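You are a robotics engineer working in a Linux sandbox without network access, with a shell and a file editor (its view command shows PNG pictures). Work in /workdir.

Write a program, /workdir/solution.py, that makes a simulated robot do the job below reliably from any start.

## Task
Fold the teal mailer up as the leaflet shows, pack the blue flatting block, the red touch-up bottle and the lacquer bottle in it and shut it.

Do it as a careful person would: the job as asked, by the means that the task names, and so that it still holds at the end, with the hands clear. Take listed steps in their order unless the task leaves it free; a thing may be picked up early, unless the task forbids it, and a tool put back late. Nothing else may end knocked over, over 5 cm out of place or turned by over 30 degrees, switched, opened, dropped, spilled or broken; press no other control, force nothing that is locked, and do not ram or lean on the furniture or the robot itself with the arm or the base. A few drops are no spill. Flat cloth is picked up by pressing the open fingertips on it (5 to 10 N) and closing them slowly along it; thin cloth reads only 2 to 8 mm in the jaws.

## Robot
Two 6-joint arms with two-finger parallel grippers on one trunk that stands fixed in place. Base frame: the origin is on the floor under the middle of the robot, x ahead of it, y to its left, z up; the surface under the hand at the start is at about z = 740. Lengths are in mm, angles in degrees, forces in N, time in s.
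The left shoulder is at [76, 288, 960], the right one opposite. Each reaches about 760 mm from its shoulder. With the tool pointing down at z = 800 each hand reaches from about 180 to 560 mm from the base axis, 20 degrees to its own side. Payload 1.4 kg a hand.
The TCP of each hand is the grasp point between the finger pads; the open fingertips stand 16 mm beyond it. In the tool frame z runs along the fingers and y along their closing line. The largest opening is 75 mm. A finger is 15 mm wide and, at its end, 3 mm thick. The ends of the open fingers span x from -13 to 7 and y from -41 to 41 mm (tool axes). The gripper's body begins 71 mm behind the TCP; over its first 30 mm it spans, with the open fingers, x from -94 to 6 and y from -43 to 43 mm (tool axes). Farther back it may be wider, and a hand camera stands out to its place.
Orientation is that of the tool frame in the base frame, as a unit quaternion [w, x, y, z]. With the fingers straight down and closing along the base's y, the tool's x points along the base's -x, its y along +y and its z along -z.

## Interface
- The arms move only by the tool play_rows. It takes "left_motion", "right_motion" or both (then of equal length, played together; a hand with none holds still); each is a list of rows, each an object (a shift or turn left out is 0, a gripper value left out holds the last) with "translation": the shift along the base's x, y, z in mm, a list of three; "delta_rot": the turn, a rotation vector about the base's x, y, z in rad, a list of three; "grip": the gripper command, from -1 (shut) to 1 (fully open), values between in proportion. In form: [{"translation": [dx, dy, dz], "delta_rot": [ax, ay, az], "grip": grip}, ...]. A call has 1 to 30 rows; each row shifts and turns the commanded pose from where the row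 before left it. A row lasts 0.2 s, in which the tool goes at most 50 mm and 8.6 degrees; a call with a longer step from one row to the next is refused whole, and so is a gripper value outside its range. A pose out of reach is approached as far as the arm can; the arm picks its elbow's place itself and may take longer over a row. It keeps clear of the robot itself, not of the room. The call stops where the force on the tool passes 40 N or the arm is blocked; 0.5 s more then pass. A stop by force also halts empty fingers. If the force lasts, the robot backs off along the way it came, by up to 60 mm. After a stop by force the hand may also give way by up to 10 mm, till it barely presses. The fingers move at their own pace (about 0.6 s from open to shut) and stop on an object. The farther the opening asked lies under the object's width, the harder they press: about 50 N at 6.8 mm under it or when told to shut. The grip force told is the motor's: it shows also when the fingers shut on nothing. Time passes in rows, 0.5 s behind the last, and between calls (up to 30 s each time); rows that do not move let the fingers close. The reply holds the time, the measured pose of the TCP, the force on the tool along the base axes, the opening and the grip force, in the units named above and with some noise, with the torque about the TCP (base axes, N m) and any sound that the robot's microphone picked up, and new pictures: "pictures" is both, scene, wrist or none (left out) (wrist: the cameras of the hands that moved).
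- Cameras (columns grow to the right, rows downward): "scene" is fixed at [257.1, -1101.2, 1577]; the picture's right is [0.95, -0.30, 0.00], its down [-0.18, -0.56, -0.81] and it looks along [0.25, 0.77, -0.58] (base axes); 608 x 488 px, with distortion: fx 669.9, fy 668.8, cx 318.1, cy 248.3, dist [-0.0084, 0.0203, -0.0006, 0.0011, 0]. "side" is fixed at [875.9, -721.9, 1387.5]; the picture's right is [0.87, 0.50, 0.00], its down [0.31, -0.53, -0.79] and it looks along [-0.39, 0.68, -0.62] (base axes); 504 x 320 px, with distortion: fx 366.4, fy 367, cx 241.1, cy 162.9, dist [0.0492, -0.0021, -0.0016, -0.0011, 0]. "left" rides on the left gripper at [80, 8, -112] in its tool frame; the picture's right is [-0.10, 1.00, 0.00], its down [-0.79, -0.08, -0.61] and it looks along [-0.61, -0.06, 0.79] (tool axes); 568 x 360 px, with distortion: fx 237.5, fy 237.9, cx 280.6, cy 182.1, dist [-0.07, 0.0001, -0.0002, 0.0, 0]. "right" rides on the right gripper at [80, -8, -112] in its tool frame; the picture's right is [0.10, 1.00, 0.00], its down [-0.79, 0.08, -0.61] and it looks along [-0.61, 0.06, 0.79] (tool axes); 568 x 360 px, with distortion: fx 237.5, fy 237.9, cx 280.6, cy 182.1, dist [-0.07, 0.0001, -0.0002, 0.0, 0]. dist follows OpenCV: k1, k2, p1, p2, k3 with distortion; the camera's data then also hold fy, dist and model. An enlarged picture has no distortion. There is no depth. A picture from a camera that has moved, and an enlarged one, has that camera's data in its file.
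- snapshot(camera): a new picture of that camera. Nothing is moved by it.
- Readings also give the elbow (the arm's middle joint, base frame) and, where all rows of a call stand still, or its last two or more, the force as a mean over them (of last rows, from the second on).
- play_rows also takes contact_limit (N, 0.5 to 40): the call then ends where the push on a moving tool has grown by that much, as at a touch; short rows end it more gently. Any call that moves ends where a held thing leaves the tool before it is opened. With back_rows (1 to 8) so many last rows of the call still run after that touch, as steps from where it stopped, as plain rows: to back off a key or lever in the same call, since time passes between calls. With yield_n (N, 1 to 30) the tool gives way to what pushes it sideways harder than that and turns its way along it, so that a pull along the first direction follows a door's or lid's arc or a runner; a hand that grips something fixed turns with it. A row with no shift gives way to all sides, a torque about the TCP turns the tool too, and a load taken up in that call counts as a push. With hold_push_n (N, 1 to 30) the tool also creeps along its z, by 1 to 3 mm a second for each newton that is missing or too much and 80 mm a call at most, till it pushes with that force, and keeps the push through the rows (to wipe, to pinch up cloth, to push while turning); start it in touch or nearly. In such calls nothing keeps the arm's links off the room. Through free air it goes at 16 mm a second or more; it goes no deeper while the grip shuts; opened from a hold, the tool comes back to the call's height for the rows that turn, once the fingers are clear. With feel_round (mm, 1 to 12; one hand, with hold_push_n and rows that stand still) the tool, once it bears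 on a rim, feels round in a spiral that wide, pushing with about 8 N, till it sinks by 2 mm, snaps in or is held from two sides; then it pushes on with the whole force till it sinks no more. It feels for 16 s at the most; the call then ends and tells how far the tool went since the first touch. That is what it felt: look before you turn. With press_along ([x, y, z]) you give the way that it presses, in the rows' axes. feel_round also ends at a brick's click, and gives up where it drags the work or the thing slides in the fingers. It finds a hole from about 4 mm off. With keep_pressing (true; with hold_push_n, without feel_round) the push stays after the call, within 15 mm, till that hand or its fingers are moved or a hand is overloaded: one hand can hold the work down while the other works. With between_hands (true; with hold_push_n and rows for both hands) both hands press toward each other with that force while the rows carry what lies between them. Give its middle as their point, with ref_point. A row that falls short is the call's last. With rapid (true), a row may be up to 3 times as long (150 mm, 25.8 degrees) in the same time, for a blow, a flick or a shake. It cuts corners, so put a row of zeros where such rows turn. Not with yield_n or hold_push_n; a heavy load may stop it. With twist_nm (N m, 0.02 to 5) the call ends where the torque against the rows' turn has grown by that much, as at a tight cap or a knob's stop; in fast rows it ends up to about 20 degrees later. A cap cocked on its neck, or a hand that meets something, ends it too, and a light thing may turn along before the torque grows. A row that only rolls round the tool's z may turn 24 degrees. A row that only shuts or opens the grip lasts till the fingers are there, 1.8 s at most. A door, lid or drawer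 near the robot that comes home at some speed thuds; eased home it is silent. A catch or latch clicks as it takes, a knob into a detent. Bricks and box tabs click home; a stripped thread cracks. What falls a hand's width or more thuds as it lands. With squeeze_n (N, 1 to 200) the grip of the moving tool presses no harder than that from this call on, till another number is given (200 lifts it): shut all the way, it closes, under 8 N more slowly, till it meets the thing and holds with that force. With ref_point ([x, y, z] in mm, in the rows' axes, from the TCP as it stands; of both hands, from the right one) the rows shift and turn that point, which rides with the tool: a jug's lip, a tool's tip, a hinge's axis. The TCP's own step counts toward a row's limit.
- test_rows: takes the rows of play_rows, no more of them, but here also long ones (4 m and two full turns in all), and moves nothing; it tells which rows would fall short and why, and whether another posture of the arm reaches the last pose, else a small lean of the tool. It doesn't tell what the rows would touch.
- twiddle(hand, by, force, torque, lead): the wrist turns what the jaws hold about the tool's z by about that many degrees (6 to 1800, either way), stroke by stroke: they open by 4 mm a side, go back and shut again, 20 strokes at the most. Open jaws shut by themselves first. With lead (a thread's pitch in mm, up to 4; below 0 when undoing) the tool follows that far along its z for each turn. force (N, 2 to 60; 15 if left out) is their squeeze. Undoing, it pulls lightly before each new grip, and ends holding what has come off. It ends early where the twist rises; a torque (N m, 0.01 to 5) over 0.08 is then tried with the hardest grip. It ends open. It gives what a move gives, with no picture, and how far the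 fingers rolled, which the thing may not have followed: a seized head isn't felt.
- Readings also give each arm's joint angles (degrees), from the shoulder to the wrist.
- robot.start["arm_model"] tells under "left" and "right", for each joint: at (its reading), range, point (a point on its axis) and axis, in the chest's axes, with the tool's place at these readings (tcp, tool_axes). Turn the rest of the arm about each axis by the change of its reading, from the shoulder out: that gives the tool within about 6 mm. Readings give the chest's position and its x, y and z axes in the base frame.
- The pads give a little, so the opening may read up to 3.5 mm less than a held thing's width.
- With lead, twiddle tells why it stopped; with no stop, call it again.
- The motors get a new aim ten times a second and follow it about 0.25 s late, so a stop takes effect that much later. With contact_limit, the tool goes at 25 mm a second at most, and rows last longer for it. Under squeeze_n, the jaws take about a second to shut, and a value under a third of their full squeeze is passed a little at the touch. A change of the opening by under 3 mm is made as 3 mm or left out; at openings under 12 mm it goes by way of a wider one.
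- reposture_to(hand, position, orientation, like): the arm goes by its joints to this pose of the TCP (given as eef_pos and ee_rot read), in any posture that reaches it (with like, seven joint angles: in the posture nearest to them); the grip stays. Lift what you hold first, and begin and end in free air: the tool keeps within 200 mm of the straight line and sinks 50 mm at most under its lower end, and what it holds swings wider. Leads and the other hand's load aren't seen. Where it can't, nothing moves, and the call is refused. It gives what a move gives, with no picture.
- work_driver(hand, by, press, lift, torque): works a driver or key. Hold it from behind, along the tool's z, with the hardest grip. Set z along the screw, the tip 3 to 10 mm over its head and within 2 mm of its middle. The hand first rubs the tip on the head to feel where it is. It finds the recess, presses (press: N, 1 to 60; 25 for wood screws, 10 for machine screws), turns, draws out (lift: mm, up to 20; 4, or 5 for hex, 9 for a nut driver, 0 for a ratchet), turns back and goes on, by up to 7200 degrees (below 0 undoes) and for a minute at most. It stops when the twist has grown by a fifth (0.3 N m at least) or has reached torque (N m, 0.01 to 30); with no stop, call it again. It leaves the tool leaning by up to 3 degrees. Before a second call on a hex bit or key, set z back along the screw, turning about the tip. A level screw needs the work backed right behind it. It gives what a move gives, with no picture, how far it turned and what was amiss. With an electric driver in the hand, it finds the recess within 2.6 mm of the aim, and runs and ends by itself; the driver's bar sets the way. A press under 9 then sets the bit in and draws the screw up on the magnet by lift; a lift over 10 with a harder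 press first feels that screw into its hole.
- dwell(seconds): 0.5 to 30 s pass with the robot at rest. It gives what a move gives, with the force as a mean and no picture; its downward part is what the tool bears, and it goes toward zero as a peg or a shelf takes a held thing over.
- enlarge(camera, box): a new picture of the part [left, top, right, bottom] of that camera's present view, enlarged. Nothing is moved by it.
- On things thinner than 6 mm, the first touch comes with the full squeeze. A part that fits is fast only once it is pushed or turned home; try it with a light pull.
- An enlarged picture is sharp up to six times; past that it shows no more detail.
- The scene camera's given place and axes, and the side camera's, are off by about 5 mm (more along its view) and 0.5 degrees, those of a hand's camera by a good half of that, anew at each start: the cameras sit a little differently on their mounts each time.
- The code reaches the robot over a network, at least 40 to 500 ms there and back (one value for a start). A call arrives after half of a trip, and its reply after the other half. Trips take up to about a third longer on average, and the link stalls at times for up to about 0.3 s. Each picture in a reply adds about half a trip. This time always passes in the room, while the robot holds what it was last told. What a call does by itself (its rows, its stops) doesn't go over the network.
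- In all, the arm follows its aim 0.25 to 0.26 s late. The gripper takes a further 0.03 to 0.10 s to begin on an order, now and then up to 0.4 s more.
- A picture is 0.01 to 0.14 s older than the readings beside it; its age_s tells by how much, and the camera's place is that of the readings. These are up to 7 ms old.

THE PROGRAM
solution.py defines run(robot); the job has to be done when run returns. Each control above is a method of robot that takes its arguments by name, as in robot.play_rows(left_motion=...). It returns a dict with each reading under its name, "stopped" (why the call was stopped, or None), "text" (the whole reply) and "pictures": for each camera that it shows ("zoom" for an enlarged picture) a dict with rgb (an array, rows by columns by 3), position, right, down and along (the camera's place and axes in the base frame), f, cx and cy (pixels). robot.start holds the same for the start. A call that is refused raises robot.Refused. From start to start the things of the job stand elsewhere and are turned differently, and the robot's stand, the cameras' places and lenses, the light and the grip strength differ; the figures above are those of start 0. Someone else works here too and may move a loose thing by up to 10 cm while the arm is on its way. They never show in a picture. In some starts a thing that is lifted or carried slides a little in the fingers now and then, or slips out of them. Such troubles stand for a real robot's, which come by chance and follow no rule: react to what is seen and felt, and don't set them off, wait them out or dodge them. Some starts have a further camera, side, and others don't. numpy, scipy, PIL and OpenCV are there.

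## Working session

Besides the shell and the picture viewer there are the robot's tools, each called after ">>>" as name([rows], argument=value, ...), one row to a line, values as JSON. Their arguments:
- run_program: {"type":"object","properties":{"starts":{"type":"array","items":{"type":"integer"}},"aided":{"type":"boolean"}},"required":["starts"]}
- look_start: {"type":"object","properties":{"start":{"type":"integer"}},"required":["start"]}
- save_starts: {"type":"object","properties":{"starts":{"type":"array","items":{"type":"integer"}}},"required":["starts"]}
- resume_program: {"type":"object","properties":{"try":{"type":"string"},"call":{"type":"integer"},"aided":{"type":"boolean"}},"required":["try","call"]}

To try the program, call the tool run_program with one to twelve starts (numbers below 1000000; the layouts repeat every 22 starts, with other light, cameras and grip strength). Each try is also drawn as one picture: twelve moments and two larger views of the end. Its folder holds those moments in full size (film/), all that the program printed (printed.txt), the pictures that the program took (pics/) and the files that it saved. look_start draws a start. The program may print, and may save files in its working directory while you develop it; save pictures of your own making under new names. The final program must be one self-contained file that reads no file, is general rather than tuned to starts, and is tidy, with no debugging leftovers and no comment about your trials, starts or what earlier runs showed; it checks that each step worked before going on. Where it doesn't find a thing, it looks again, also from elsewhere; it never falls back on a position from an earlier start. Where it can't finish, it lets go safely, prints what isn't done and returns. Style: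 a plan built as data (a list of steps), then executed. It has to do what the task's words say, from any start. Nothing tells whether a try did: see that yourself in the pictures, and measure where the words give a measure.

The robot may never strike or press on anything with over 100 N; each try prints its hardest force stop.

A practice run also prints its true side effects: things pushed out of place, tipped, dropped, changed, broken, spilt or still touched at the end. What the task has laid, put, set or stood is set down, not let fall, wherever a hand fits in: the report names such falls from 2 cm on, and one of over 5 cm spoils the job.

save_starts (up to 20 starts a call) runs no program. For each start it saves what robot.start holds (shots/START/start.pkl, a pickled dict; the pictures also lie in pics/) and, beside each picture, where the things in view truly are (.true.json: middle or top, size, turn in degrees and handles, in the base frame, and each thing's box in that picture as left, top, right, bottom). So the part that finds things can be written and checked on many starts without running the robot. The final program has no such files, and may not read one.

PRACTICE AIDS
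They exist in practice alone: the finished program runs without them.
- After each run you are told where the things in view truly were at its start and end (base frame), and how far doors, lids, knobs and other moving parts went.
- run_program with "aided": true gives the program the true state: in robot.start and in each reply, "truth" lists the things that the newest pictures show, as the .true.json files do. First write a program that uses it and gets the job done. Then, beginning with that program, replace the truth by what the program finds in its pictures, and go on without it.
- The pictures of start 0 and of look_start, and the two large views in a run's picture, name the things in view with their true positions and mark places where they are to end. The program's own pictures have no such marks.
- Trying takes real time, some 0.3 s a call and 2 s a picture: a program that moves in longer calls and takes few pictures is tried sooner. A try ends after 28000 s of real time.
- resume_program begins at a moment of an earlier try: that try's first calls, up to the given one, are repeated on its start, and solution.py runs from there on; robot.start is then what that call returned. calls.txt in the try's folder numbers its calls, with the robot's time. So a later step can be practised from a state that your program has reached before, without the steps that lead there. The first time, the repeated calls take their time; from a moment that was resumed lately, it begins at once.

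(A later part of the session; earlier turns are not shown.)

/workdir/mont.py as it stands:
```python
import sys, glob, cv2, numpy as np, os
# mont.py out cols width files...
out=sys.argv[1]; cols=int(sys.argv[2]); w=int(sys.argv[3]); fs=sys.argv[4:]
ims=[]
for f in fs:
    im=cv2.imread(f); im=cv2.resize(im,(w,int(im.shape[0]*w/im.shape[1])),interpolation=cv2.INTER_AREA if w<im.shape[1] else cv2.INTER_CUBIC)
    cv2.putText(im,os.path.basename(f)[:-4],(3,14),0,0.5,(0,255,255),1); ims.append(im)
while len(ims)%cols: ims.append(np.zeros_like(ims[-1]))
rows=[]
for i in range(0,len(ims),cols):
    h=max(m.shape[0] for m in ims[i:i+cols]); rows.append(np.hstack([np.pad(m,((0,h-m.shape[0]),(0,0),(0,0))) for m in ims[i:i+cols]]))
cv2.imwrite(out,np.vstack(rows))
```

```bash
cd /workdir && cat src/g_walls.py src/h_sides.py
```

```text
PINCH_U, PINCH_HEIGHT, PINCH_LEAN = -50, 27, 30


def pinch(rig, hand, closing=(), what="card"):
    """Shut the fingers, on the way through some poses, and check that they hold one thickness of card."""
    arm = rig.arms[hand]
    rig.play({hand: rig.line(hand, closing, 6) + [closing[-1] if closing else arm.aim] * 4}, {hand: 0})
    note("pinch", arm.gap)
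    if not 1 < arm.gap < 5:
        raise Trouble(f"the {hand} hand missed the {what}")


def draw_back(rig, hand, by=60):
    rig.shift(hand, -by * rig.arms[hand].aim[1][:, 2], step=15)


def lift_blank(rig):
    """Pressing on the overhang tips the blank up, so that the right hand gets a finger under the end of a side wall."""
    m, left = rig.mailer, rig.arms["left"]
    spot = m.at(-45, -105, CARD)
    R = at_the_edge(spot[0])
    side = tool(leaning(-m.u, 62), UP, -m.v)

    def under(u, gap, height=7):
        return tip_at(m.at(u, 12, height), side, lower_tip(side, gap))

    rig.move("right", under(250, 44, 70), under(240, 44, 15), gap=44)
    press_on(rig, "left", vec(rig.edge + 14, spot[1], spot[2]), R, 5)
    level = left.tip()[2]
    rig.move("left", tip_at(vec(rig.edge + 14, spot[1], level + 14), R), tip_at(vec(*spot[:2], level + 14), R), push=NO_PUSH, step=12)
    settle(rig, "left", spot, (1, 1, 0))
    rig.shift("left", -14 * UP, step=4)
    settle(rig, "left", vec(0, 0, level - 0.3 * (rig.edge - left.tip()[0])), (0, 0, 1), within=1.2, tries=5, step=3)
    note("seesaw", level, left.tip(), rig.edge, left.force)
    rig.move("right", under(236, 44), step=5)
    settle(rig, "right", m.at(236, 12, 7), offset=lower_tip(side, 44))
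    rig.move("right", under(195, 44), step=8)
    pinch(rig, "right", [under(195, 3, 10)], "side wall")
    rig.shift("left", -14 * R[:, 2], step=5)
    draw_back(rig, "left", 110)
    rest(rig, "left")
    to = Mailer.lying(min(425, rig.edge + 182), 0, -95)
    pitch = turn(-to.u, 18)
    R = to.R @ m.R.T @ side
    rig.move("right", tip_at(to.at(190, 12, 22), R), tip_at(to.at(190, 12, 40), pitch @ R), step=15, swing=4)
    rig.known.suppose({"x": (to["x"], 8), "y": (0, 8), "z": (TABLE + 22, 8), "tilt x": (-15 * to.u[0], 4), "tilt y": (15, 4), "yaw": (to["yaw"], 4),
                       "back": (8, 4), "lid": (7, 4), "right outer": (8, 5), "right top": (10, 5), "right inner": (10, 5),
                       "left outer": (0, 4), "front": (0, 2)})
    rig.move("left", watching(left, to.at(-20, -40, 30), 300, 20, 60))
    rig.look("left", "scene", tries=40)


def wall_pose(m, crease, wall):
    """The pose that pinches the front wall, given a point on its crease and its angle from the bench."""
    level = unit([*m.v[:2], 0])
    up = unit(np.cross(np.cross(m.u, -level * cos(wall) + UP * sin(wall)), m.u))
    return tip_at(crease + PINCH_HEIGHT * up, tool(-up * cos(PINCH_LEAN) + m.u * sin(PINCH_LEAN), np.cross(up, m.u), -m.u))


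def take_front(rig):
    m = rig.mailer
    tip = m.on("front", PINCH_U, -49 - PINCH_HEIGHT)
    R = wall_pose(m, tip, 47)[1]
    rig.move("left", tip_at(tip - 60 * R[:, 2] + 40 * UP, R), tip_at(tip - 60 * R[:, 2], R), gap=64)
    rig.move("left", tip_at(tip, R), step=12)
    pinch(rig, "left", what="front wall")
    rig.grip("right", 40)
    draw_back(rig, "right", 28)
    rig.move("right", tip_at(m.on("right inner", 245, 12) + 110 * UP, tool(leaning(-m.u, 35), m.v + UP, -m.u)))


def swung(m, floor, wall, lift=0):
    """The pose that holds the front wall, with the floor raised about the back crease. Both angles from the bench."""
    return wall_pose(m, m.at(PINCH_U, 49 - 98 * cos(floor), CARD / 2 + 98 * sin(floor) + lift), wall)


def work_place(rig):
    """Where the box is made: on the bench, and within both hands' reach up to the top of its lid."""
    beyond = max(0, rig.edge - 324)
    return Mailer.lying(394 + beyond, -8 - beyond, -91)


def fold_back(rig):
    """Crease the back wall: it stays on the bench while the floor is swung over it by the front wall."""
    m, arm = Mailer.lying(342, -5, -77), rig.arms["left"]
    rig.move("left", swung(m, 22, 55), step=15, swing=4)
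    press_on(rig, "right", m.at(50, 180, CARD), tool(leaning(-m.u + 0.2 * m.v, 35), m.v, -m.u), 14)
    peek(rig, "scene", half=300)
    for floor, wall in ((40, 58), (65, 72), (90, 88), (120, 104)):
        along = -m.v * cos(floor) + UP * sin(floor)
        rig.move("left", swung(m, floor, wall), step=9, swing=5, push=3 * np.cross(along, m.u) - 2.5 * along)
    peek(rig, "scene", "right", half=300)
    rig.move("left", swung(m, 100, 92, 2), swung(m, 80, 78, 2), swung(m, 65, 66, 2), step=12, push=NO_PUSH)
    lift_off(rig, "right", 20)
    rig.shift("right", 110 * m.u + 15 * m.v + 110 * UP)
    rest(rig, "right")
    m = work_place(rig)
    rig.move("left", swung(m, 45, 50, 18), swung(m, 15, 45, 8), swung(m, 0, 55), swung(m, 0, 104), step=15)
    rig.move("left", swung(m, 0, 54), step=15)
    rig.grip("left", 24)
    draw_back(rig, "left", 70)
    rig.known.suppose({key: (0, 0) for key in Mailer.KEYS})
    rig.known.suppose({"x": (m["x"], 8), "y": (m["y"], 8), "z": (TABLE, 0), "yaw": (m["yaw"], 3), "front": (48, 8), "back": (55, 8), "lid": (0, 4)})
    survey(rig)


def survey(rig, *hands, tries=30):
    """Draw the hands back to where their cameras see the whole mailer, and look."""
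    hands = hands or HANDS
    poses = {hand: watching(rig.arms[hand], rig.mailer.at(-45 * OUTWARD[hand], 0, 45), 330, 5, 15, 19) for hand in hands}
    rig.play({hand: rig.line(hand, [pose]) for hand, pose in poses.items()})
    for hand in hands:
        rig.recover(hand)
    rig.look(*hands, "scene", tries=tries)


def check(rig, crease, least, most):
    if not least < rig.mailer[crease] < most:
        raise Trouble(f"the {crease} stands at {rig.mailer[crease]:.0f} degrees")
    rig.known.expect(crease, None, min(3, rig.known.spread(crease)))


def moved(rig, by=5, **creases):
    """The mailer may have slid, and these creases, unless locked, are thought to rest at (angle, spread)."""
    rig.known.loosen(["x", "y"], by)
    rig.known.loosen(["yaw"], by / 2)
    guesses = {key.replace("_", " "): guess for key, guess in creases.items()}
    rig.known.suppose({key: guess for key, guess in guesses.items() if key not in rig.locked})


def fold_front(rig):
    """Push the front wall well past upright, so that it springs back to about upright.

    The right hand goes on holding the floor down, since the lid's weight could now tip the blank over.
    """
    m = rig.mailer

    def along(angle):
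        return UP * sin(angle) - m.v * cos(angle)

    def against(angle, radius=47):
        point = m.at(-5, -49, CARD / 2) + radius * along(angle) - 4 * along(angle + 90)
        return tip_at(point, tool(leaning(m.v + 0.3 * m.u, np.interp(angle, (70, 148), (35, 50))), m.v, -m.u))

    first = m["front"]
    if first > 74 or m["back"] > 65:
        return
    start = against(first - 27, 62)
    press_on(rig, "right", m.at(50, 26, CARD), tool(leaning(-m.u, 40), m.v, m.u), 20, hover=90)
    rig.move("left", (start[0] + 70 * UP - 30 * m.u, start[1]), start, gap=0)
    rig.move("left", against(first - 5), step=8)
    sweep(rig, "left", against, lambda angle: along(angle + 90), np.linspace(first + 18, 143, 6), 4, 20)
    note(m.local(rig.arms["left"].tip()), rig.arms["left"].force, m.local(rig.arms["right"].tip())), peek(rig, "scene")
    rig.wait(25)
    rig.move("left", against(135), against(110), against(80), against(55, 70), step=12, push=NO_PUSH)
    rig.shift("left", 90 * UP - 70 * m.u)
    moved(rig, 3, front=(82, 6))


def press_back(rig):
    """Draw the standing lid forward and press on the back wall, so that it is bent well past upright too."""
    m, arm = rig.mailer, rig.arms["right"]

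    def behind(angle, radius=None, off=6):
        radius = radius or np.interp(angle, (120, 135, 148), (135, 100, 58))
        return steepest(arm, m.at(15, 49 + radius * cos(angle) + off * sin(angle), radius * sin(angle) - off * cos(angle)))

    first = m["back"] + m["lid"] * 2 / 3
    press_on(rig, "left", m.at(-178, 10, CARD), tool(leaning(m.u, 40), m.v, -m.u), 12)
    if arm.push.any():
        lift_off(rig, "right", 100)
    rig.move("right", behind(100, 255), behind(80, 255), behind(first, 250, 25), gap=0)
    rig.move("right", behind(first, 240, 45), behind(first, 180, 45), step=15)
    rig.move("right", *[behind(angle, 180, 25) for angle in np.arange(first + 10, 80, 12)], behind(90, 180), behind(105, 165), behind(120), step=12)
    sweep(rig, "right", behind, lambda angle: -UP, (132, 142, 149, 153), 4, 20)
    note(m.local(arm.tip()), m.local(behind(153)[0] + behind(153)[1] @ TIP), arm.force), peek(rig, "scene", "left")
    rig.wait(25)
    rig.move("right", behind(135, 75), behind(120), behind(105, 165), behind(90, 185), behind(78, 190, 35), step=10, push=NO_PUSH)
    rig.move("right", behind(78, 250, 25))
    lift_off(rig, "left", 100)
    moved(rig, 3, back=(86, 6), lid=(0, 5))
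    rig.move("right", behind(115, 260))
    survey(rig)


def hold_pose(m, hand):
    """The pose that pinches the upright front wall from the hand's own side, its wrist well out of the other's way."""
    inward = m.u * OUTWARD[hand]
    return tip_at(m.at(-26 * OUTWARD[hand], -49, 37), tool(leaning(inward, 47), m.v, -inward))


def hold_front(rig, hand):
    """Pinch the front wall and bear down on it. A box that has strayed is drawn back to its place."""
    if rig.holder == hand:
        return
    let_go(rig)
    m, place = rig.mailer, work_place(rig)
    p, R = hold_pose(m, hand)
    out = -m.v * 35 * cos(m["front"])
    rig.move(hand, (p + out + 75 * UP, R), gap=40, squeeze_n=200)
    rig.move(hand, (p + out, R), step=12)
    settle(rig, hand, p + out, offset=np.zeros(3))
    pinch(rig, hand, [(p, R)], "front wall")
    rig.holder = hand
    strayed = np.linalg.norm(m.p - place.p) > 20 or abs(wrap(m["yaw"] - place["yaw"])) > 9
    if strayed:
        rig.move(hand, hold_pose(place, hand), step=6, swing=2)
        rig.known.suppose({key: (place[key], 5) for key in ("x", "y", "yaw")})
    rig.bear(hand, -10 * UP)
    moved(rig, 3, front=(90, 2))
    if strayed:
        survey(rig, OTHER[hand])


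def let_go(rig):
    hand, rig.holder = rig.holder, None
    if hand:
        rig.bear(hand, NO_PUSH, 3)
        rig.grip(hand, 36)
        rig.shift(hand, 75 * UP, step=15)
        moved(rig, 2, front=(None, 4))
        survey(rig)


def fold_ear(rig, hand, wall):
    """Push an ear well past square. One that already stands square enough, or behind a raised wall, is left alone."""
    m, name, s, t = rig.mailer, f"{hand} {wall} ear", -OUTWARD[hand], 1 if wall == "back" else -1
    if m[name] > 81 or m[f"{hand} outer"] > 25:
        return
    hinge, arm = m.at(82.4 * s, t * (49 + 20 * cos(m[wall])), 15), rig.arms[hand]

    def along(angle):
        return s * m.u * cos(angle) - t * m.v * sin(angle)

    def against(angle, radius=33, off=4):
        R = tool(leaning(-s * m.u + m.v * (wall == "back") * angle / 450, 40), m.v, UP) @ turn(UP, -22 * s)
        return tip_at(hinge + radius * along(angle) - off * along(angle + 90), R)

    p, R = against(0, 33, 24)
    rig.move(hand, (p + 70 * s * m.u + 110 * UP - 90 * m.v * (wall == "back"), R), (p + 60 * s * m.u + 15 * UP, R), gap=0)
    rig.move(hand, (p, R), step=15)
    settle(rig, hand, p, offset=np.zeros(3), within=3)
    sweep(rig, hand, against, lambda angle: along(angle + 90), np.linspace(25, 152 if m[name] < 50 else 160, 6), 2, 16)
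    note(m.local(arm.tip()), m.local(against(145)[0] + against(145)[1] @ TIP), m.local(rig.arms[OTHER[hand]].tip())), peek(rig, hand)
    rig.wait(15)
    rig.move(hand, against(120), against(90), against(55, 36), step=10, push=NO_PUSH)
    rig.shift(hand, 60 * s * m.u + 60 * UP)
    moved(rig, 3, **{name: (88, 10), wall: (None, 4)})
    survey(rig, hand)
def right_back(rig, hand):
    """Nudge the back wall upright by the lid's wing."""
    m, out = rig.mailer, -OUTWARD[hand] * rig.mailer.u
    if rig.locked or m[f"{hand} outer"] > 25:
        return
    R = tool(leaning(-out + 0.2 * m.v, 50), m.v, UP) @ turn(UP, 30 * OUTWARD[hand])

    def at(u, v):
        return tip_at(m.at(0, v, 118) + u * out, R)

    rig.move(hand, at(175, 0), at(165, 105), at(112, 105), gap=0)
    rig.move(hand, at(112, 36), step=10)
    rig.move(hand, at(112, 75), step=6)
    rig.move(hand, at(175, 75), at(215, 0))
    moved(rig, 1, back=(85, 4))


def over_side(m, hand, across, height, lean, gap):
    """The pose that puts the inner fingertip so far in from the foot of a side wall, and so high."""
    inward = OUTWARD[hand] * m.u
    R = turn(np.cross(inward, UP), lean) @ tool(leaning(m.v, 30), m.u, -m.v)
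    point = m.at(0, -12, height) + (across - 87.2) * inward
    return tip_at(point, R, CORNER + vec(0, np.sign(R[:, 1] @ inward) * gap / 2, 0))


def through(rig, hand, m, stages, push=None):
    """Take a hand through stages of (across, height, lean, gap) over its side wall."""
    steps = np.vstack([np.linspace(a, b, 5)[1:] for a, b in zip(stages, stages[1:])])
    rig.play({hand: [over_side(m, hand, *step) for step in steps]}, {hand: steps[:, 3]}, {hand: push}, sliding=True)


def raise_side(rig, hand):
    """Stand the outer wall up. If it lies flat, the holding hand tips the box so that a finger gets under its end."""
    m, holder, inward = rig.mailer, OTHER[hand], OUTWARD[hand] * rig.mailer.u

    def shut(across, height, lean=56):
        return over_side(m, hand, across, height, lean, 0)

    if m[f"{hand} outer"] > 25:
        rig.move(hand, over_side(m, hand, -120, 150, 45, 52), over_side(m, hand, -95, 72, 56, 52), gap=52)
        through(rig, hand, m, [(-95, 72, 56, 52), (-55, 72, 56, 52), (-15, 76, 56, 52), (17, 92, 55, 54), ROLL[0]])
        return
    level = rig.arms[holder].aim
    roll, pivot = turn(np.cross(UP, inward), 7), m.p + 86 * inward
    rig.move(hand, shut(-165, 90, 45), shut(-155, 25), gap=0)
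    rig.move(holder, (pivot + roll @ (level[0] - pivot), roll @ level[1]), push=NO_PUSH, step=4, swing=2)
    rig.move(hand, shut(-150, 9), step=6)
    settle(rig, hand, shut(-150, 9)[0], offset=np.zeros(3), within=3)
    rig.move(hand, shut(-112, 9), shut(-106, 32), step=8)
    rig.move(holder, level, push=-10 * UP, step=3, swing=2)
    rig.move(hand, *[shut(-108 * cos(angle) - 3, 108 * sin(angle)) for angle in range(30, 91, 15)], step=12)
    peek(rig, "scene")
    through(rig, hand, m, [(-3, 108, 56, 0), (-3, 108, 56, 28), (-2, 108, 56, 55), (18, 106, 55, 55), ROLL[0]])


ROLL = [(32, 96, 53, 55), (42, 81, 44, 58), (45, 63, 30, 54), (41, 47, 19, 45), (33, 36, 9, 35), (24, 27, 0, 27)]


def lock_side(rig, hand):
    """Roll the inner wall down over the ears, squeeze it to the outer wall and draw it down till its tab clicks in."""
    m, arm, clicks = rig.mailer, rig.arms[hand], rig.clicks
    through(rig, hand, m, ROLL, -3 * UP)
    note(m.local(arm.tip(CORNER)), arm.gap, arm.force @ m.R), peek(rig, "scene")
    closing = [over_side(m, hand, across, 22, -5, across + 5) for across in (18, 14, 10, 10, 10)]
    rig.play({hand: closing}, {hand: 0}, {hand: NO_PUSH}, sliding=True, squeeze_n=12)
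    for harder in (15, 20, 28, 40):
        if arm.gap > 14:
            rig.grip(hand, 0, squeeze_n=harder)
    note(m.local(arm.tip(CORNER)), arm.gap), peek(rig, "scene")
    for squeeze in (10, 16, 22, 10, 16, 26):
        rig.grip(hand, 17)
        rig.move(hand, over_side(m, hand, 11, 30, -2, 17), step=8, sliding=True)
        rig.grip(hand, 0, squeeze_n=squeeze)
        height = arm.tip()[2]
        note("sq", squeeze, m.local(arm.tip(CORNER)), arm.gap, rig.robot.last[hand + "_grip_force"], arm.force)
        for push in range(8, 33, 8):
            rig.move(hand, over_side(m, hand, 8, 20, -2, 10), step=3, push=-push * UP, sliding=True)
            note("   ", push, m.local(arm.tip(CORNER)), arm.gap, arm.force)
            if rig.clicks > clicks or rig.stopped or arm.tip()[2] < height - 9:
                break
        peek(rig, "scene")
        rig.bear(hand, NO_PUSH, 3)
        if rig.clicks > clicks:
            break
    slid = (arm.tip() - m.at(-82.4 * OUTWARD[hand], 0)) @ m.u * m.u
    rig.known.suppose({"x": (m["x"] + slid[0], 3), "y": (m["y"] + slid[1], 3)})
    rig.grip(hand, 30, squeeze_n=200)
    rig.shift(hand, 65 * UP - 10 * m.v, step=15)
    walls = [f"{hand} {name}" for name in ("outer", "top", "inner")]
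    if rig.clicks == clicks:
        moved(rig, 6, **dict.fromkeys(walls, (70, 20)))
        survey(rig, hand)
        check(rig, f"{hand} outer", 80, 100)
    square = walls + [f"{hand} front ear", f"{hand} back ear"] + ["front", "back"] * bool(rig.locked)
    moved(rig, 3, **{"back": (88, 2), **dict.fromkeys(square, (90, 0))})
    rig.locked.update(square)
    survey(rig, hand)


def seat_side(rig, hand):
    """Press on top of a side wall, so that its tab goes right home."""
    m, arm = rig.mailer, rig.arms[hand]
    top, inward = m.at(-80 * OUTWARD[hand], -3, 68), OUTWARD[hand] * m.u
    R = tool(leaning(m.v, 11), m.v, -inward)
    stand_by(rig, OTHER[hand])
    rig.move(hand, tip_at(top + 40 * UP, R), tip_at(top + 12 * UP, R), gap=0)
    settle(rig, hand, top + 10 * UP, within=1.5)
    rig.shift(hand, -10 * UP, step=4)
    rig.bear(hand, 3 * inward - 22 * UP, 12)
    note(m.local(arm.tip()), arm.force), peek(rig, OTHER[hand])
    rig.bear(hand, NO_PUSH)
    lift_off(rig, hand, 60)
    moved(rig, 3)
    survey(rig)
```

```bash
cd /workdir && awk '/== step 17/,0' runs/093_start45/log.txt | ./sq 230 | head -60; ./lid 093
```

```text
== step 17 fold the tuck flap in call 602
-- let_go [] 602
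look 609 [0.71 0.72 0.55] [407.7 -0.5 -93.5] LW=89 RW=88 | true [408.0, 2.0, 741.0] y-93.0 t0 LW=89 RW=92
-- fold_tuck [] 609
pinch 2.1
[ -6. 21.2 162.1] [-0.6 -0.9 4.2]
peek 617 [411.0, 0.0, 741.0] y-91.0 t0 LW=89 lid=8 RW=92 tuck=76
look 624 [0.74 0.65] [410.5 -2. -91.7] lid=3 tuck=45 LW=89 RW=88 | true [410.0, 0.0, 741.0] y-92.0 t0 LW=89 lid=3 RW=92 tuck=44
== step 18 shut the lid call 624
-- tuck_in [] 624
[-11.2 51.6 27.7]
look 630 [0.76 0.30] [411.9 -2.1 -92.9] lid=3 tuck=45 LW=89 RW=89 | true [410.0, 0.0, 741.0] y-92.0 t0 LW=89 lid=3
lag [ 0.7 -1.1 -5. ] [-2.3 2.6 0. ] 59.1 58.4
peek 634 [410.0, 0.0, 741.0] y-92.0 t0 LW=89 lid=3 tuck=44
lag [ 0.2 -3.5 -0. ] [-2.3 2.6 0. ] 65.1 63.9
peek 636 [410.0, 0.0, 741.0] y-92.0 t0 LW=89 lid=10 RW=92 tuck=54
lag [ 1.8 0.6 -3.6] [-2.2 0.5 -0. ] 65.1 65.5
peek 638 [410.0, 0.0, 741.0] y-92.0 t0 LW=89 lid=15 RW=92 tuck=63
lag [ 1.6 2.9 -5.3] [-1.1 0.8 -2.2] 65.1 63.8
peek 640 [410.0, 0.0, 741.0] y-92.0 t0 LW=89 lid=21 RW=92 tuck=69
lag [ 1.4 3.1 -4.7] [-0.1 2.6 -5.3] 52.8 53.1
peek 642 [410.0, 0.0, 741.0] y-92.0 t0 LW=89 lid=28 RW=92 tuck=70
lag [-0. 16.2 10.8] [ 0.7 4.4 -8.2] 50.0 49.4
peek 644 [413.0, 0.0, 741.0] y-91.0 t0 LW=89 lid=49 RW=92 tuck=70
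! moved 645 blue fl [406.0 -30.0 753.0] [412.0 -33.0 753.0] 0
lag [-5. 17.1 16.5] [ 0.7 14.1 -1.7] 44.4 45.3
peek 646 [417.0, -3.0, 741.0] y-88.0 t0 LW=89 lid=61 RW=92 tuck=71
lag [-6.2 19.2 19. ] [-1.6 17. 5.7] 41.6 41.0
peek 648 [419.0, -3.0, 741.0] y-87.0 t0 LW=89 lid=70 RW=92 tuck=71
FAILED 650 [tuck_in _dev_look look] Trouble('the mailer is not where it should be') 
! moved 653 blue fl [416.0 -33.0 753.0] [429.0 -31.0 753.0] 0
! moved 653 red tou [434.0 36.0 763.0] [442.0 41.0 763.0] 0
! moved 653 lacquer [401.0 28.0 763.0] [409.0 30.0 763.0] 0
! moved 656 blue fl [431.0 -31.0 753.0] [448.0 -28.0 753.0] 0
! moved 656 red tou [443.0 42.0 763.0] [459.0 46.0 763.0] 0
! moved 656 lacquer [411.0 30.0 763.0] [426.0 33.0 763.0] 0
look 664 [0.59 0.64 0.45] [447.9 0.1 -79.3] lid=67 tuck=128 LW=89 RW=89 | true [448.0, 3.0, 741.0] y-79.0 t0 LW=89 lid=43 RW=91 tuck=44
-- tuck_in [] 664
[-8.3 52. 29.9]
look 670 [0.65 0.10] [448.3 0.3 -79.7] lid=67 tuck=128 LW=89 RW=89 | true [448.0, 3.0, 741.0] y-79.0 t0 LW=89 lid=43
# 671 right hand out of reach, approached as far as the arm can: row 14 (row 14: joint 3, 4 at its end (1 is at the shoulder); short by 4.0 mm and 6.0 degrees)
# 672 right hand out of reach, approached as far as the arm can: row 2 (row 2: joint 4 at its end (1 is at the shoulder); short by 8.0 mm and 0.0 degrees)
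# 673 right hand out of reach, approached as far as the arm can: row 3 (row 3: joint 4 at its end (1 is at the shoulder); short by 8.0 mm and 0.0 degrees)
# 674 right hand out of reach, approached as far as the arm can: row 3 (row 3: joint 4 at its end (1 is at the shoulder); short by 7.0 mm and 1.0 degrees)
# 675 right hand out of reach, approached as far as the arm can: row 1 (row 1: joint 4 at its end (1 is at the shoulder); short by 3.0 mm and 1.0 degrees)
lag [-68. 39.4 -66.7] [0. 0. 0.] 62.6 83.0
peek 676 [448.0, 3.0, 741.0] y-79.0 t0 LW=89 lid=43 tuck=44
look 678 [0.82 0.10] [448.1 0.3 -80.5] lid=44 tuck=128 LW=89 RW=89 | true [448.0, 3.0, 741.0] y-79.0 t0 LW=89 lid=43 tuck=44
# 679 right hand out of reach, approached as far as the arm can: row 2 (row 2: joint 4 at its end (1 is at the shoulder); short by 6.0 mm and 0.0 degrees)
lag [ 0.7 -8.2 -11.5] [ 0.4 -4.9 -6.9] [ 40.9 18.6 167.9 -88.3 87. -78. ]
peek 680 [448.0, 3.0, 741.0] y-79.0 t0 LW=89 lid=43 tuck=44
# 681 right hand out of reach, approached as far as the arm can: row 2 (row 2: joint 4 at its end (1 is at the shoulder); short by 5.0 mm and 0.0 degrees)
lag [ 1.1 -14.1 -21.6] [ 0.8 -10. -14.9] [ 41.5 18.6 167.9 -87.4 88. -77.9]
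peek 682 [448.0, 3.0, 741.0] y-79.0 t0 LW=89 lid=43 tuck=44
look 684 [0.84 0.10] [447.9 0.3 -80.5] lid=44 tuck=128 LW=89 RW=89 | true [448.0, 3.0, 741.0] y-79.0 t0 LW=89 lid=43 tuck=44
# 685 right hand out of reach, approached as far as the arm can: row 2 (row 2: joint 4 at its end (1 is at the shoulder); short by 5.0 mm and 0.0 degrees)
lag [ -0.3 -5.8 -11.4] [ 0.5 -9.5 -15.3] [ 41.8 18.9 168.4 -88. 88.3 -77.9]
peek 686 [448.0, 3.0, 741.0] y-79.0 t0 LW=89 lid=43 tuck=44
# 687 right hand out of reach, approached as far as the arm can: row 2 (row 2: joint 4 at its end (1 is at the shoulder); short by 6.0 mm and 0.0 degrees)
lag [ -0.1 -10.7 -22.2] [ 0.2 -8.7 -15.7] [ 42. 19.1 168.7 -88.1 88.3 -77.9]
/workdir/runs/093_start39/log.txt:== step 18 shut the lid call 621
/workdir/runs/093_start39/log.txt--- tuck_in [] 621
/workdir/runs/093_start39/log.txt-[-8.1 50.7 29.3]
/workdir/runs/093_start39/log.txt-look 627 [0.69 0.87] [401.7 -4.3 -89.7] tuck=49 | true [390, -1] y-90
/workdir/runs/093_start39/log.txt-lag [-0.8 1.8 -3.7] [ 1.4 -0.2 0. ] 59 60.0
/workdir/runs/093_start39/log.txt-peek 633 [390, -1] y-90 tuck=49
/workdir/runs/093_start39/log.txt-lag [-0.9 -2.1 2.1] [ 1.4 -0.2 0. ] 65 63.9
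/workdir/runs/093_start39/log.txt-peek 635 [390, -1] y-90 lid=9 tuck=59
/workdir/runs/093_start39/log.txt-lag [-0.8 -0.9 -3.7] [ 0.9 -1.4 1.3] 65 65.5
/workdir/runs/093_start39/log.txt-peek 637 [390, -1] y-90 lid=11 tuck=70
/workdir/runs/093_start39/log.txt-lag [-0.7 3.7 -1.6] [ 0.4 -2. -0.9] 65.1 63.8
/workdir/runs/093_start39/log.txt-peek 639 [390, -1] y-90 lid=14 tuck=86
/workdir/runs/093_start39/log.txt-lag [ 0.7 1.2 -1.4] [-0.1 0.2 -1.9] 53.3 53.1
/workdir/runs/093_start39/log.txt-peek 641 [390, -1] y-90 lid=15 tuck=95
/workdir/runs/093_start39/log.txt-lag [0.4 4.6 3.4] [ 0.3 1. -2.7] 50.7 49.4
/workdir/runs/093_start39/log.txt-peek 643 [389, 0] y-90 lid=27 tuck=104
/workdir/runs/093_start39/log.txt-lag [0.4 3.2 2.1] [ 0.6 3.7 -0.7] 45.3 45.3
/workdir/runs/093_start39/log.txt-peek 645 [386, -1] y-90 lid=31 tuck=119
/workdir/runs/093_start39/log.txt-lag [0.4 1.1 2.1] [0.8 5.7 0.5] 40.6 41.0
/workdir/runs/093_start39/log.txt-peek 647 [386, -1] y-90 lid=36 tuck=130
/workdir/runs/093_start39/log.txt-look 649 [0.20 0.82] [397.4 -5.1 -90. ] lid=37 tuck=129 | true [386, -1] y-90 lid=36 tuck=130
/workdir/runs/093_start39/log.txt-lag [ 0.9 -2.3 -2.6] [1.5 5. 0.3] [ 33.6 17.8 138.3 -27.9 55.6 -56.1]
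/workdir/runs/093_start39/log.txt-peek 651 [386, -1] y-90 lid=40 tuck=132
/workdir/runs/093_start39/log.txt-lag [ 0.9 -2. -2.2] [ 2. 3.8 -1. ] [ 35.9 20.8 145.3 -43.9 60. -59.5]
/workdir/runs/093_start39/log.txt-peek 653 [386, -1] y-90 lid=50 tuck=132
/workdir/runs/093_start39/log.txt-look 655 [0.00 0.60] [397.4 -5.4 -90.1] lid=53 tuck=129 | true [386, -1] y-90 lid=50 tuck=132
/workdir/runs/093_start39/log.txt-lag [ 2.2 -8.1 -3.1] [ 2. 3.8 -1. ] 44.5 45.7
/workdir/runs/093_start39/log.txt-peek 657 [386, -1] y-90 lid=60 tuck=119
/workdir/runs/093_start39/log.txt-lag [-4.4 -6.1 5.4] [ 3.3 -1.1 -2.9] 60.3 61.7
/workdir/runs/093_start39/log.txt-peek 659 [385, -3] y-90 lid=80 tuck=98
/workdir/runs/093_start39/log.txt-lag [-1.8 -1. 1.3] [ 0.7 -4.7 0.4] 60.2 61.1
/workdir/runs/093_start39/log.txt-peek 661 [385, -3] y-90 lid=86 tuck=94
/workdir/runs/093_start39/log.txt-look 668 [0.65 0.62 0.67] [396.2 -6.9 -90.3] lid=86 tuck=112 | true [385, -3] y-90 lid=83
/workdir/runs/093_start39/log.txt--- press_lid [] 668
/workdir/runs/093_start39/log.txt-[ -2.3 -29.4 65.7] [ 0.1 1.3 10.1]
/workdir/runs/093_start39/log.txt-peek 675 [385, -3] y-90 lid=92 tuck=88
/workdir/runs/093_start39/log.txt-look 682 [0.70 0.64 0.72] [396.3 -7. -90.3] lid=96 tuck=90 | true [385, -3] y-90 lid=91
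/workdir/runs/093_start39/log.txt-== end 19 call 683
--
/workdir/runs/093_start40/log.txt:== step 18 shut the lid call 628
```

```bash
cd /workdir && ls runs/093_start45/v63* runs/093_start45/v64* runs/093_start39/v63* runs/093_start39/v64*; python mont.py m.jpg 4 420 runs/093_start45/v634_zoom.jpg runs/093_start45/v636_zoom.jpg runs/093_start45/v640_zoom.jpg runs/093_start45/v644_zoom.jpg runs/093_start39/v633_zoom.jpg runs/093_start39/v635_zoom.jpg runs/093_start39/v639_zoom.jpg runs/093_start39/v643_zoom.jpg 2>&1 | tail -1
```

```text
runs/093_start39/v633_scene.jpg
runs/093_start39/v635_scene.jpg
runs/093_start39/v637_scene.jpg
runs/093_start39/v639_scene.jpg
runs/093_start39/v641_scene.jpg
runs/093_start39/v643_scene.jpg
runs/093_start39/v645_scene.jpg
runs/093_start39/v647_scene.jpg
runs/093_start39/v649_right.jpg
runs/093_start39/v649_scene.jpg
runs/093_start45/v630_right.jpg
runs/093_start45/v630_scene.jpg
runs/093_start45/v634_scene.jpg
runs/093_start45/v636_scene.jpg
runs/093_start45/v638_scene.jpg
runs/093_start45/v640_scene.jpg
runs/093_start45/v642_scene.jpg
runs/093_start45/v644_scene.jpg
runs/093_start45/v646_scene.jpg
runs/093_start45/v648_scene.jpg
AttributeError: 'NoneType' object has no attribute 'shape'
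```

```bash
cd /workdir && python mont.py m.jpg 4 420 runs/093_start45/v{634,636,640,644}_scene.jpg runs/093_start39/v{633,635,639,643}_scene.jpg 2>&1 | tail -1; for s in $(ls -d runs/092_* runs/093_*); do echo -n "$(basename $s) "; awk '/== step 17/,0' $s/log.txt | grep -E "peek|^\[" | head -8 | sed -E 's/peek [0-9]+ \[[^]]*\] y[-0-9.]+ t[0-9]+//; s/[LR]W=[0-9]+//g; s/ +/ /g' | tr '\n' '|' | cut -c1-220; echo; done
```

```text
092_start25 [ -8.5 24.3 162.8] [-1.5 0.6 5.6]| back=90 front=90 LBE=89 LI=90 LO=90 LT=90 lid=5 RT=94 tuck=80|[-9.5 51.3 29.5]| back=90 front=90 LBE=89 LFE=89 LI=90 LO=90 LT=90 RBE=89 tuck=47| back=91 front=90 LBE=89 LFE=89 LI=90 LO=

092_start28 [ -8. 23.5 161.4] [-1.9 0.9 5.9]| back=90 front=90 LI=87 LO=90 LT=92 lid=6 RI=86 RT=93 tuck=78|[-9.9 51.5 28.3]| back=90 front=90 LBE=89 LFE=89 LI=87 LO=90 LT=92 RBE=89 tuck=46| back=91 LBE=89 LFE=89 LI=87 LO=90 LT=92 li

092_start29 [ -9.2 23.2 162.9] [-0.8 -0.9 3.4]| back=90 front=90 LI=90 LO=90 LT=90 lid=6 RI=86 RT=94 tuck=77|[-9.5 49.4 29.6]| back=90 front=90 LBE=89 LFE=89 LI=90 LO=90 LT=90 lid=2 RBE=89 tuck=45| back=91 front=90 LBE=89 LFE=89 LI=

092_start31 [ -6.3 26.5 164.6] [-1. -0.9 4.8]| back=90 front=90 LI=89 LO=90 LT=91 lid=5 RI=86 RT=93 tuck=80|[-9.8 50.9 29.7]| back=90 front=90 LBE=89 LFE=89 LI=89 LO=90 LT=91 RBE=89 tuck=47| back=91 front=90 LBE=89 LFE=89 LI=89 LO=9

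092_start32 [ -8. 24.2 162.8] [-1.8 0. 4.7]| back=90 front=90 LI=89 LO=90 LT=90 lid=6 RI=88 RT=92 tuck=79|[-10.3 52.3 31.2]| back=90 front=90 LBE=89 LFE=89 LI=89 LO=90 LT=90 RBE=89 tuck=46| back=91 LBE=89 LFE=89 LI=89 LO=90 LT=90 li

092_start33 
092_start34 [ -7. 22.3 162.9] [-0.5 -0.8 4.8]| back=90 front=90 LI=89 LO=90 LT=91 lid=6 RI=86 RT=94 tuck=78|[-9.1 50.7 29. ]| back=90 front=90 LBE=89 LFE=89 LI=89 LO=90 LT=91 RBE=89 tuck=45| back=91 LBE=89 LFE=89 LI=89 LO=90 LT=91 l

092_start35 
092_start36 [ -8.2 26.2 164.4] [-0.3 0.6 5.3]| back=90 front=90 LI=87 LO=90 LT=93 lid=5 RI=88 RT=91 tuck=82|[-11.8 51.5 30. ]| back=90 front=90 LBE=89 LFE=89 LI=87 LO=90 LT=93 RBE=90 tuck=49| back=91 front=90 LBE=89 LFE=89 LI=87 LO=

092_start37 [ -5.3 25.7 165.4] [-1.6 -0.4 7.3]| back=90 front=90 LI=90 LO=90 LT=89 lid=5 RI=86 RT=94 tuck=80|[-9.8 50.1 27.8]| back=90 front=90 LBE=89 LFE=89 LI=90 LO=90 LT=89 RBE=89 tuck=47| back=91 front=90 LBE=89 LFE=89 LI=90 LO=

092_start38 [ -7.5 24.6 162.8] [-0.6 0.1 6.1]| back=90 front=90 LI=89 LO=90 LT=90 lid=5 RI=86 RT=94 tuck=81|[-8.5 50.4 29.7]| back=90 front=90 LBE=89 LFE=89 LI=89 LO=90 LT=90 RBE=89 tuck=48| back=91 front=90 LBE=89 LFE=89 LI=89 LO=9

092_start41 [ -7.6 24.7 163.1] [-1.6 -0.6 5.5]| back=90 front=90 LI=90 LO=90 LT=90 lid=7 RI=87 RT=92 tuck=78|[-10.9 52.5 30.2]| back=90 front=90 LBE=89 LFE=89 LI=90 LO=90 LT=90 lid=2 RBE=89 tuck=46| back=91 front=90 LBE=89 LFE=89 LI

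093_start39 [ -8.9 24.8 162.5] [-1.9 0.6 5.9]| back=90 front=90 LI=86 LO=90 LT=94 lid=5 RI=89 RT=90 tuck=82|[-8.1 50.7 29.3]| back=90 front=90 LBE=89 LFE=89 LI=86 LO=90 LT=94 RBE=89 tuck=49| back=91 LBE=89 LFE=89 LI=86 LO=90 LT=94 l

093_start40 [ -8.2 23.3 162.6] [-1.7 0.4 4.3]| back=90 front=90 LI=88 LO=90 LT=92 lid=5 RI=87 RT=92 tuck=79|[-10.5 50. 31. ]| back=90 front=90 LBE=89 LFE=89 LI=88 LO=90 LT=92 lid=2 RBE=89 tuck=47| back=91 front=90 LBE=89 LFE=89 LI=8

093_start42 [ -5.4 25.1 164.5] [-1.2 -0.2 5.8]| back=90 front=89 LI=88 LT=92 lid=5 RI=90 RO=90 RT=89 tuck=80|[-12.1 52.5 26.6]| back=90 front=89 LBE=89 LFE=89 LI=88 LO=90 LT=92 RBE=89 tuck=47| back=91 front=89 LBE=89 LFE=89 LI=88 LO

093_start43 [ -5.2 24.5 162.5] [-1.6 -0.7 4.6]| back=90 front=90 LI=90 LO=90 LT=90 lid=5 RI=88 RT=92 tuck=81|[-10. 51.2 28.2]| back=90 front=90 LBE=89 LFE=89 LI=90 LO=90 LT=90 RBE=89 tuck=47| back=91 front=90 LBE=89 LFE=89 LI=90 LO=

093_start44 [ -6.3 27.7 162.8] [-1.2 -1.4 6.1]| back=90 front=89 LI=88 LO=90 LT=92 lid=5 RI=87 RT=93 tuck=80|[-13.7 53.6 35. ]| back=90 LBE=89 LFE=89 LI=88 LO=90 LT=92 RBE=89 tuck=47| back=91 LBE=89 LFE=89 LI=88 LO=90 LT=92 lid=9 RB

093_start45 [ -6. 21.2 162.1] [-0.6 -0.9 4.2]| back=90 front=90 LBE=89 LI=89 LO=90 LT=90 lid=8 RT=93 tuck=76|[-11.2 51.6 27.7]| back=90 front=90 LBE=89 LFE=89 LI=89 LO=90 LT=90 lid=3 RBE=90 tuck=44| back=91 front=90 LBE=89 LFE=89 LI

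093_start46 [ -9.7 24. 163.3] [-0.8 -0.2 6. ]| back=90 front=90 LI=90 LO=90 LT=90 lid=5 RI=88 RT=92 tuck=81|[-9.8 51.8 30.4]| back=90 front=90 LBE=89 LFE=89 LI=90 LO=90 LT=90 RBE=89 tuck=47| back=91 LBE=89 LFE=89 LI=90 LO=90 LT=90 l

093_start48 [ -6.8 26.1 163.3] [-2. 0.5 6.2]| back=90 front=90 LI=86 LO=90 LT=93 lid=5 RI=88 RT=91 tuck=81|[-9.6 51.5 29.2]| back=90 front=90 LBE=89 LFE=89 LI=86 LO=90 LT=93 RBE=89 tuck=48| back=91 LBE=89 LFE=89 LI=86 LO=90 LT=93 li

093_start49 [ -5.2 26.7 166.6] [-1.6 -0.5 5.3]| back=90 front=90 LI=88 LO=90 LT=91 lid=5 RI=86 RT=94 tuck=81|[-11.6 43.8 17.8]| back=90 front=90 LBE=89 LFE=89 LI=88 LO=90 LT=91 tuck=48| back=91 front=90 LBE=89 LFE=89 LI=88 LO=90 LT=

093_start52 [ -6.6 24. 163.6] [-2.1 -0.7 4. ]| back=90 front=90 LI=88 LO=90 LT=91 lid=5 RI=88 RT=91 tuck=80|[-11.1 50.6 27.6]| back=90 front=90 LBE=89 LFE=89 LI=88 LO=90 LT=91 RBE=89 tuck=47| back=91 front=90 LBE=89 LFE=89 LI=88 LO=

093_start55 [ -6.9 27.2 163.8] [-2.7 -1.9 7.2]| back=90 front=90 LI=89 LO=90 LT=90 lid=5 RI=88 RT=91 tuck=81|[-8.5 50.8 29.7]| back=90 front=90 LBE=89 LFE=89 LI=89 LO=90 LT=90 RBE=90 tuck=49| back=91 front=90 LBE=89 LFE=89 LI=89 LO=

093_start57 [ -7.1 26.3 162.4] [-0.7 0. 3.9]| back=90 front=90 LI=86 LT=94 lid=5 RI=89 RO=90 RT=90 tuck=80|[-10.8 41.6 17.3]| back=90 LBE=89 LFE=89 LI=86 LO=90 LT=94 RBE=89 tuck=46| back=91 LBE=89 LFE=89 LI=86 LO=90 LT=94 lid=8 RBE=
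```

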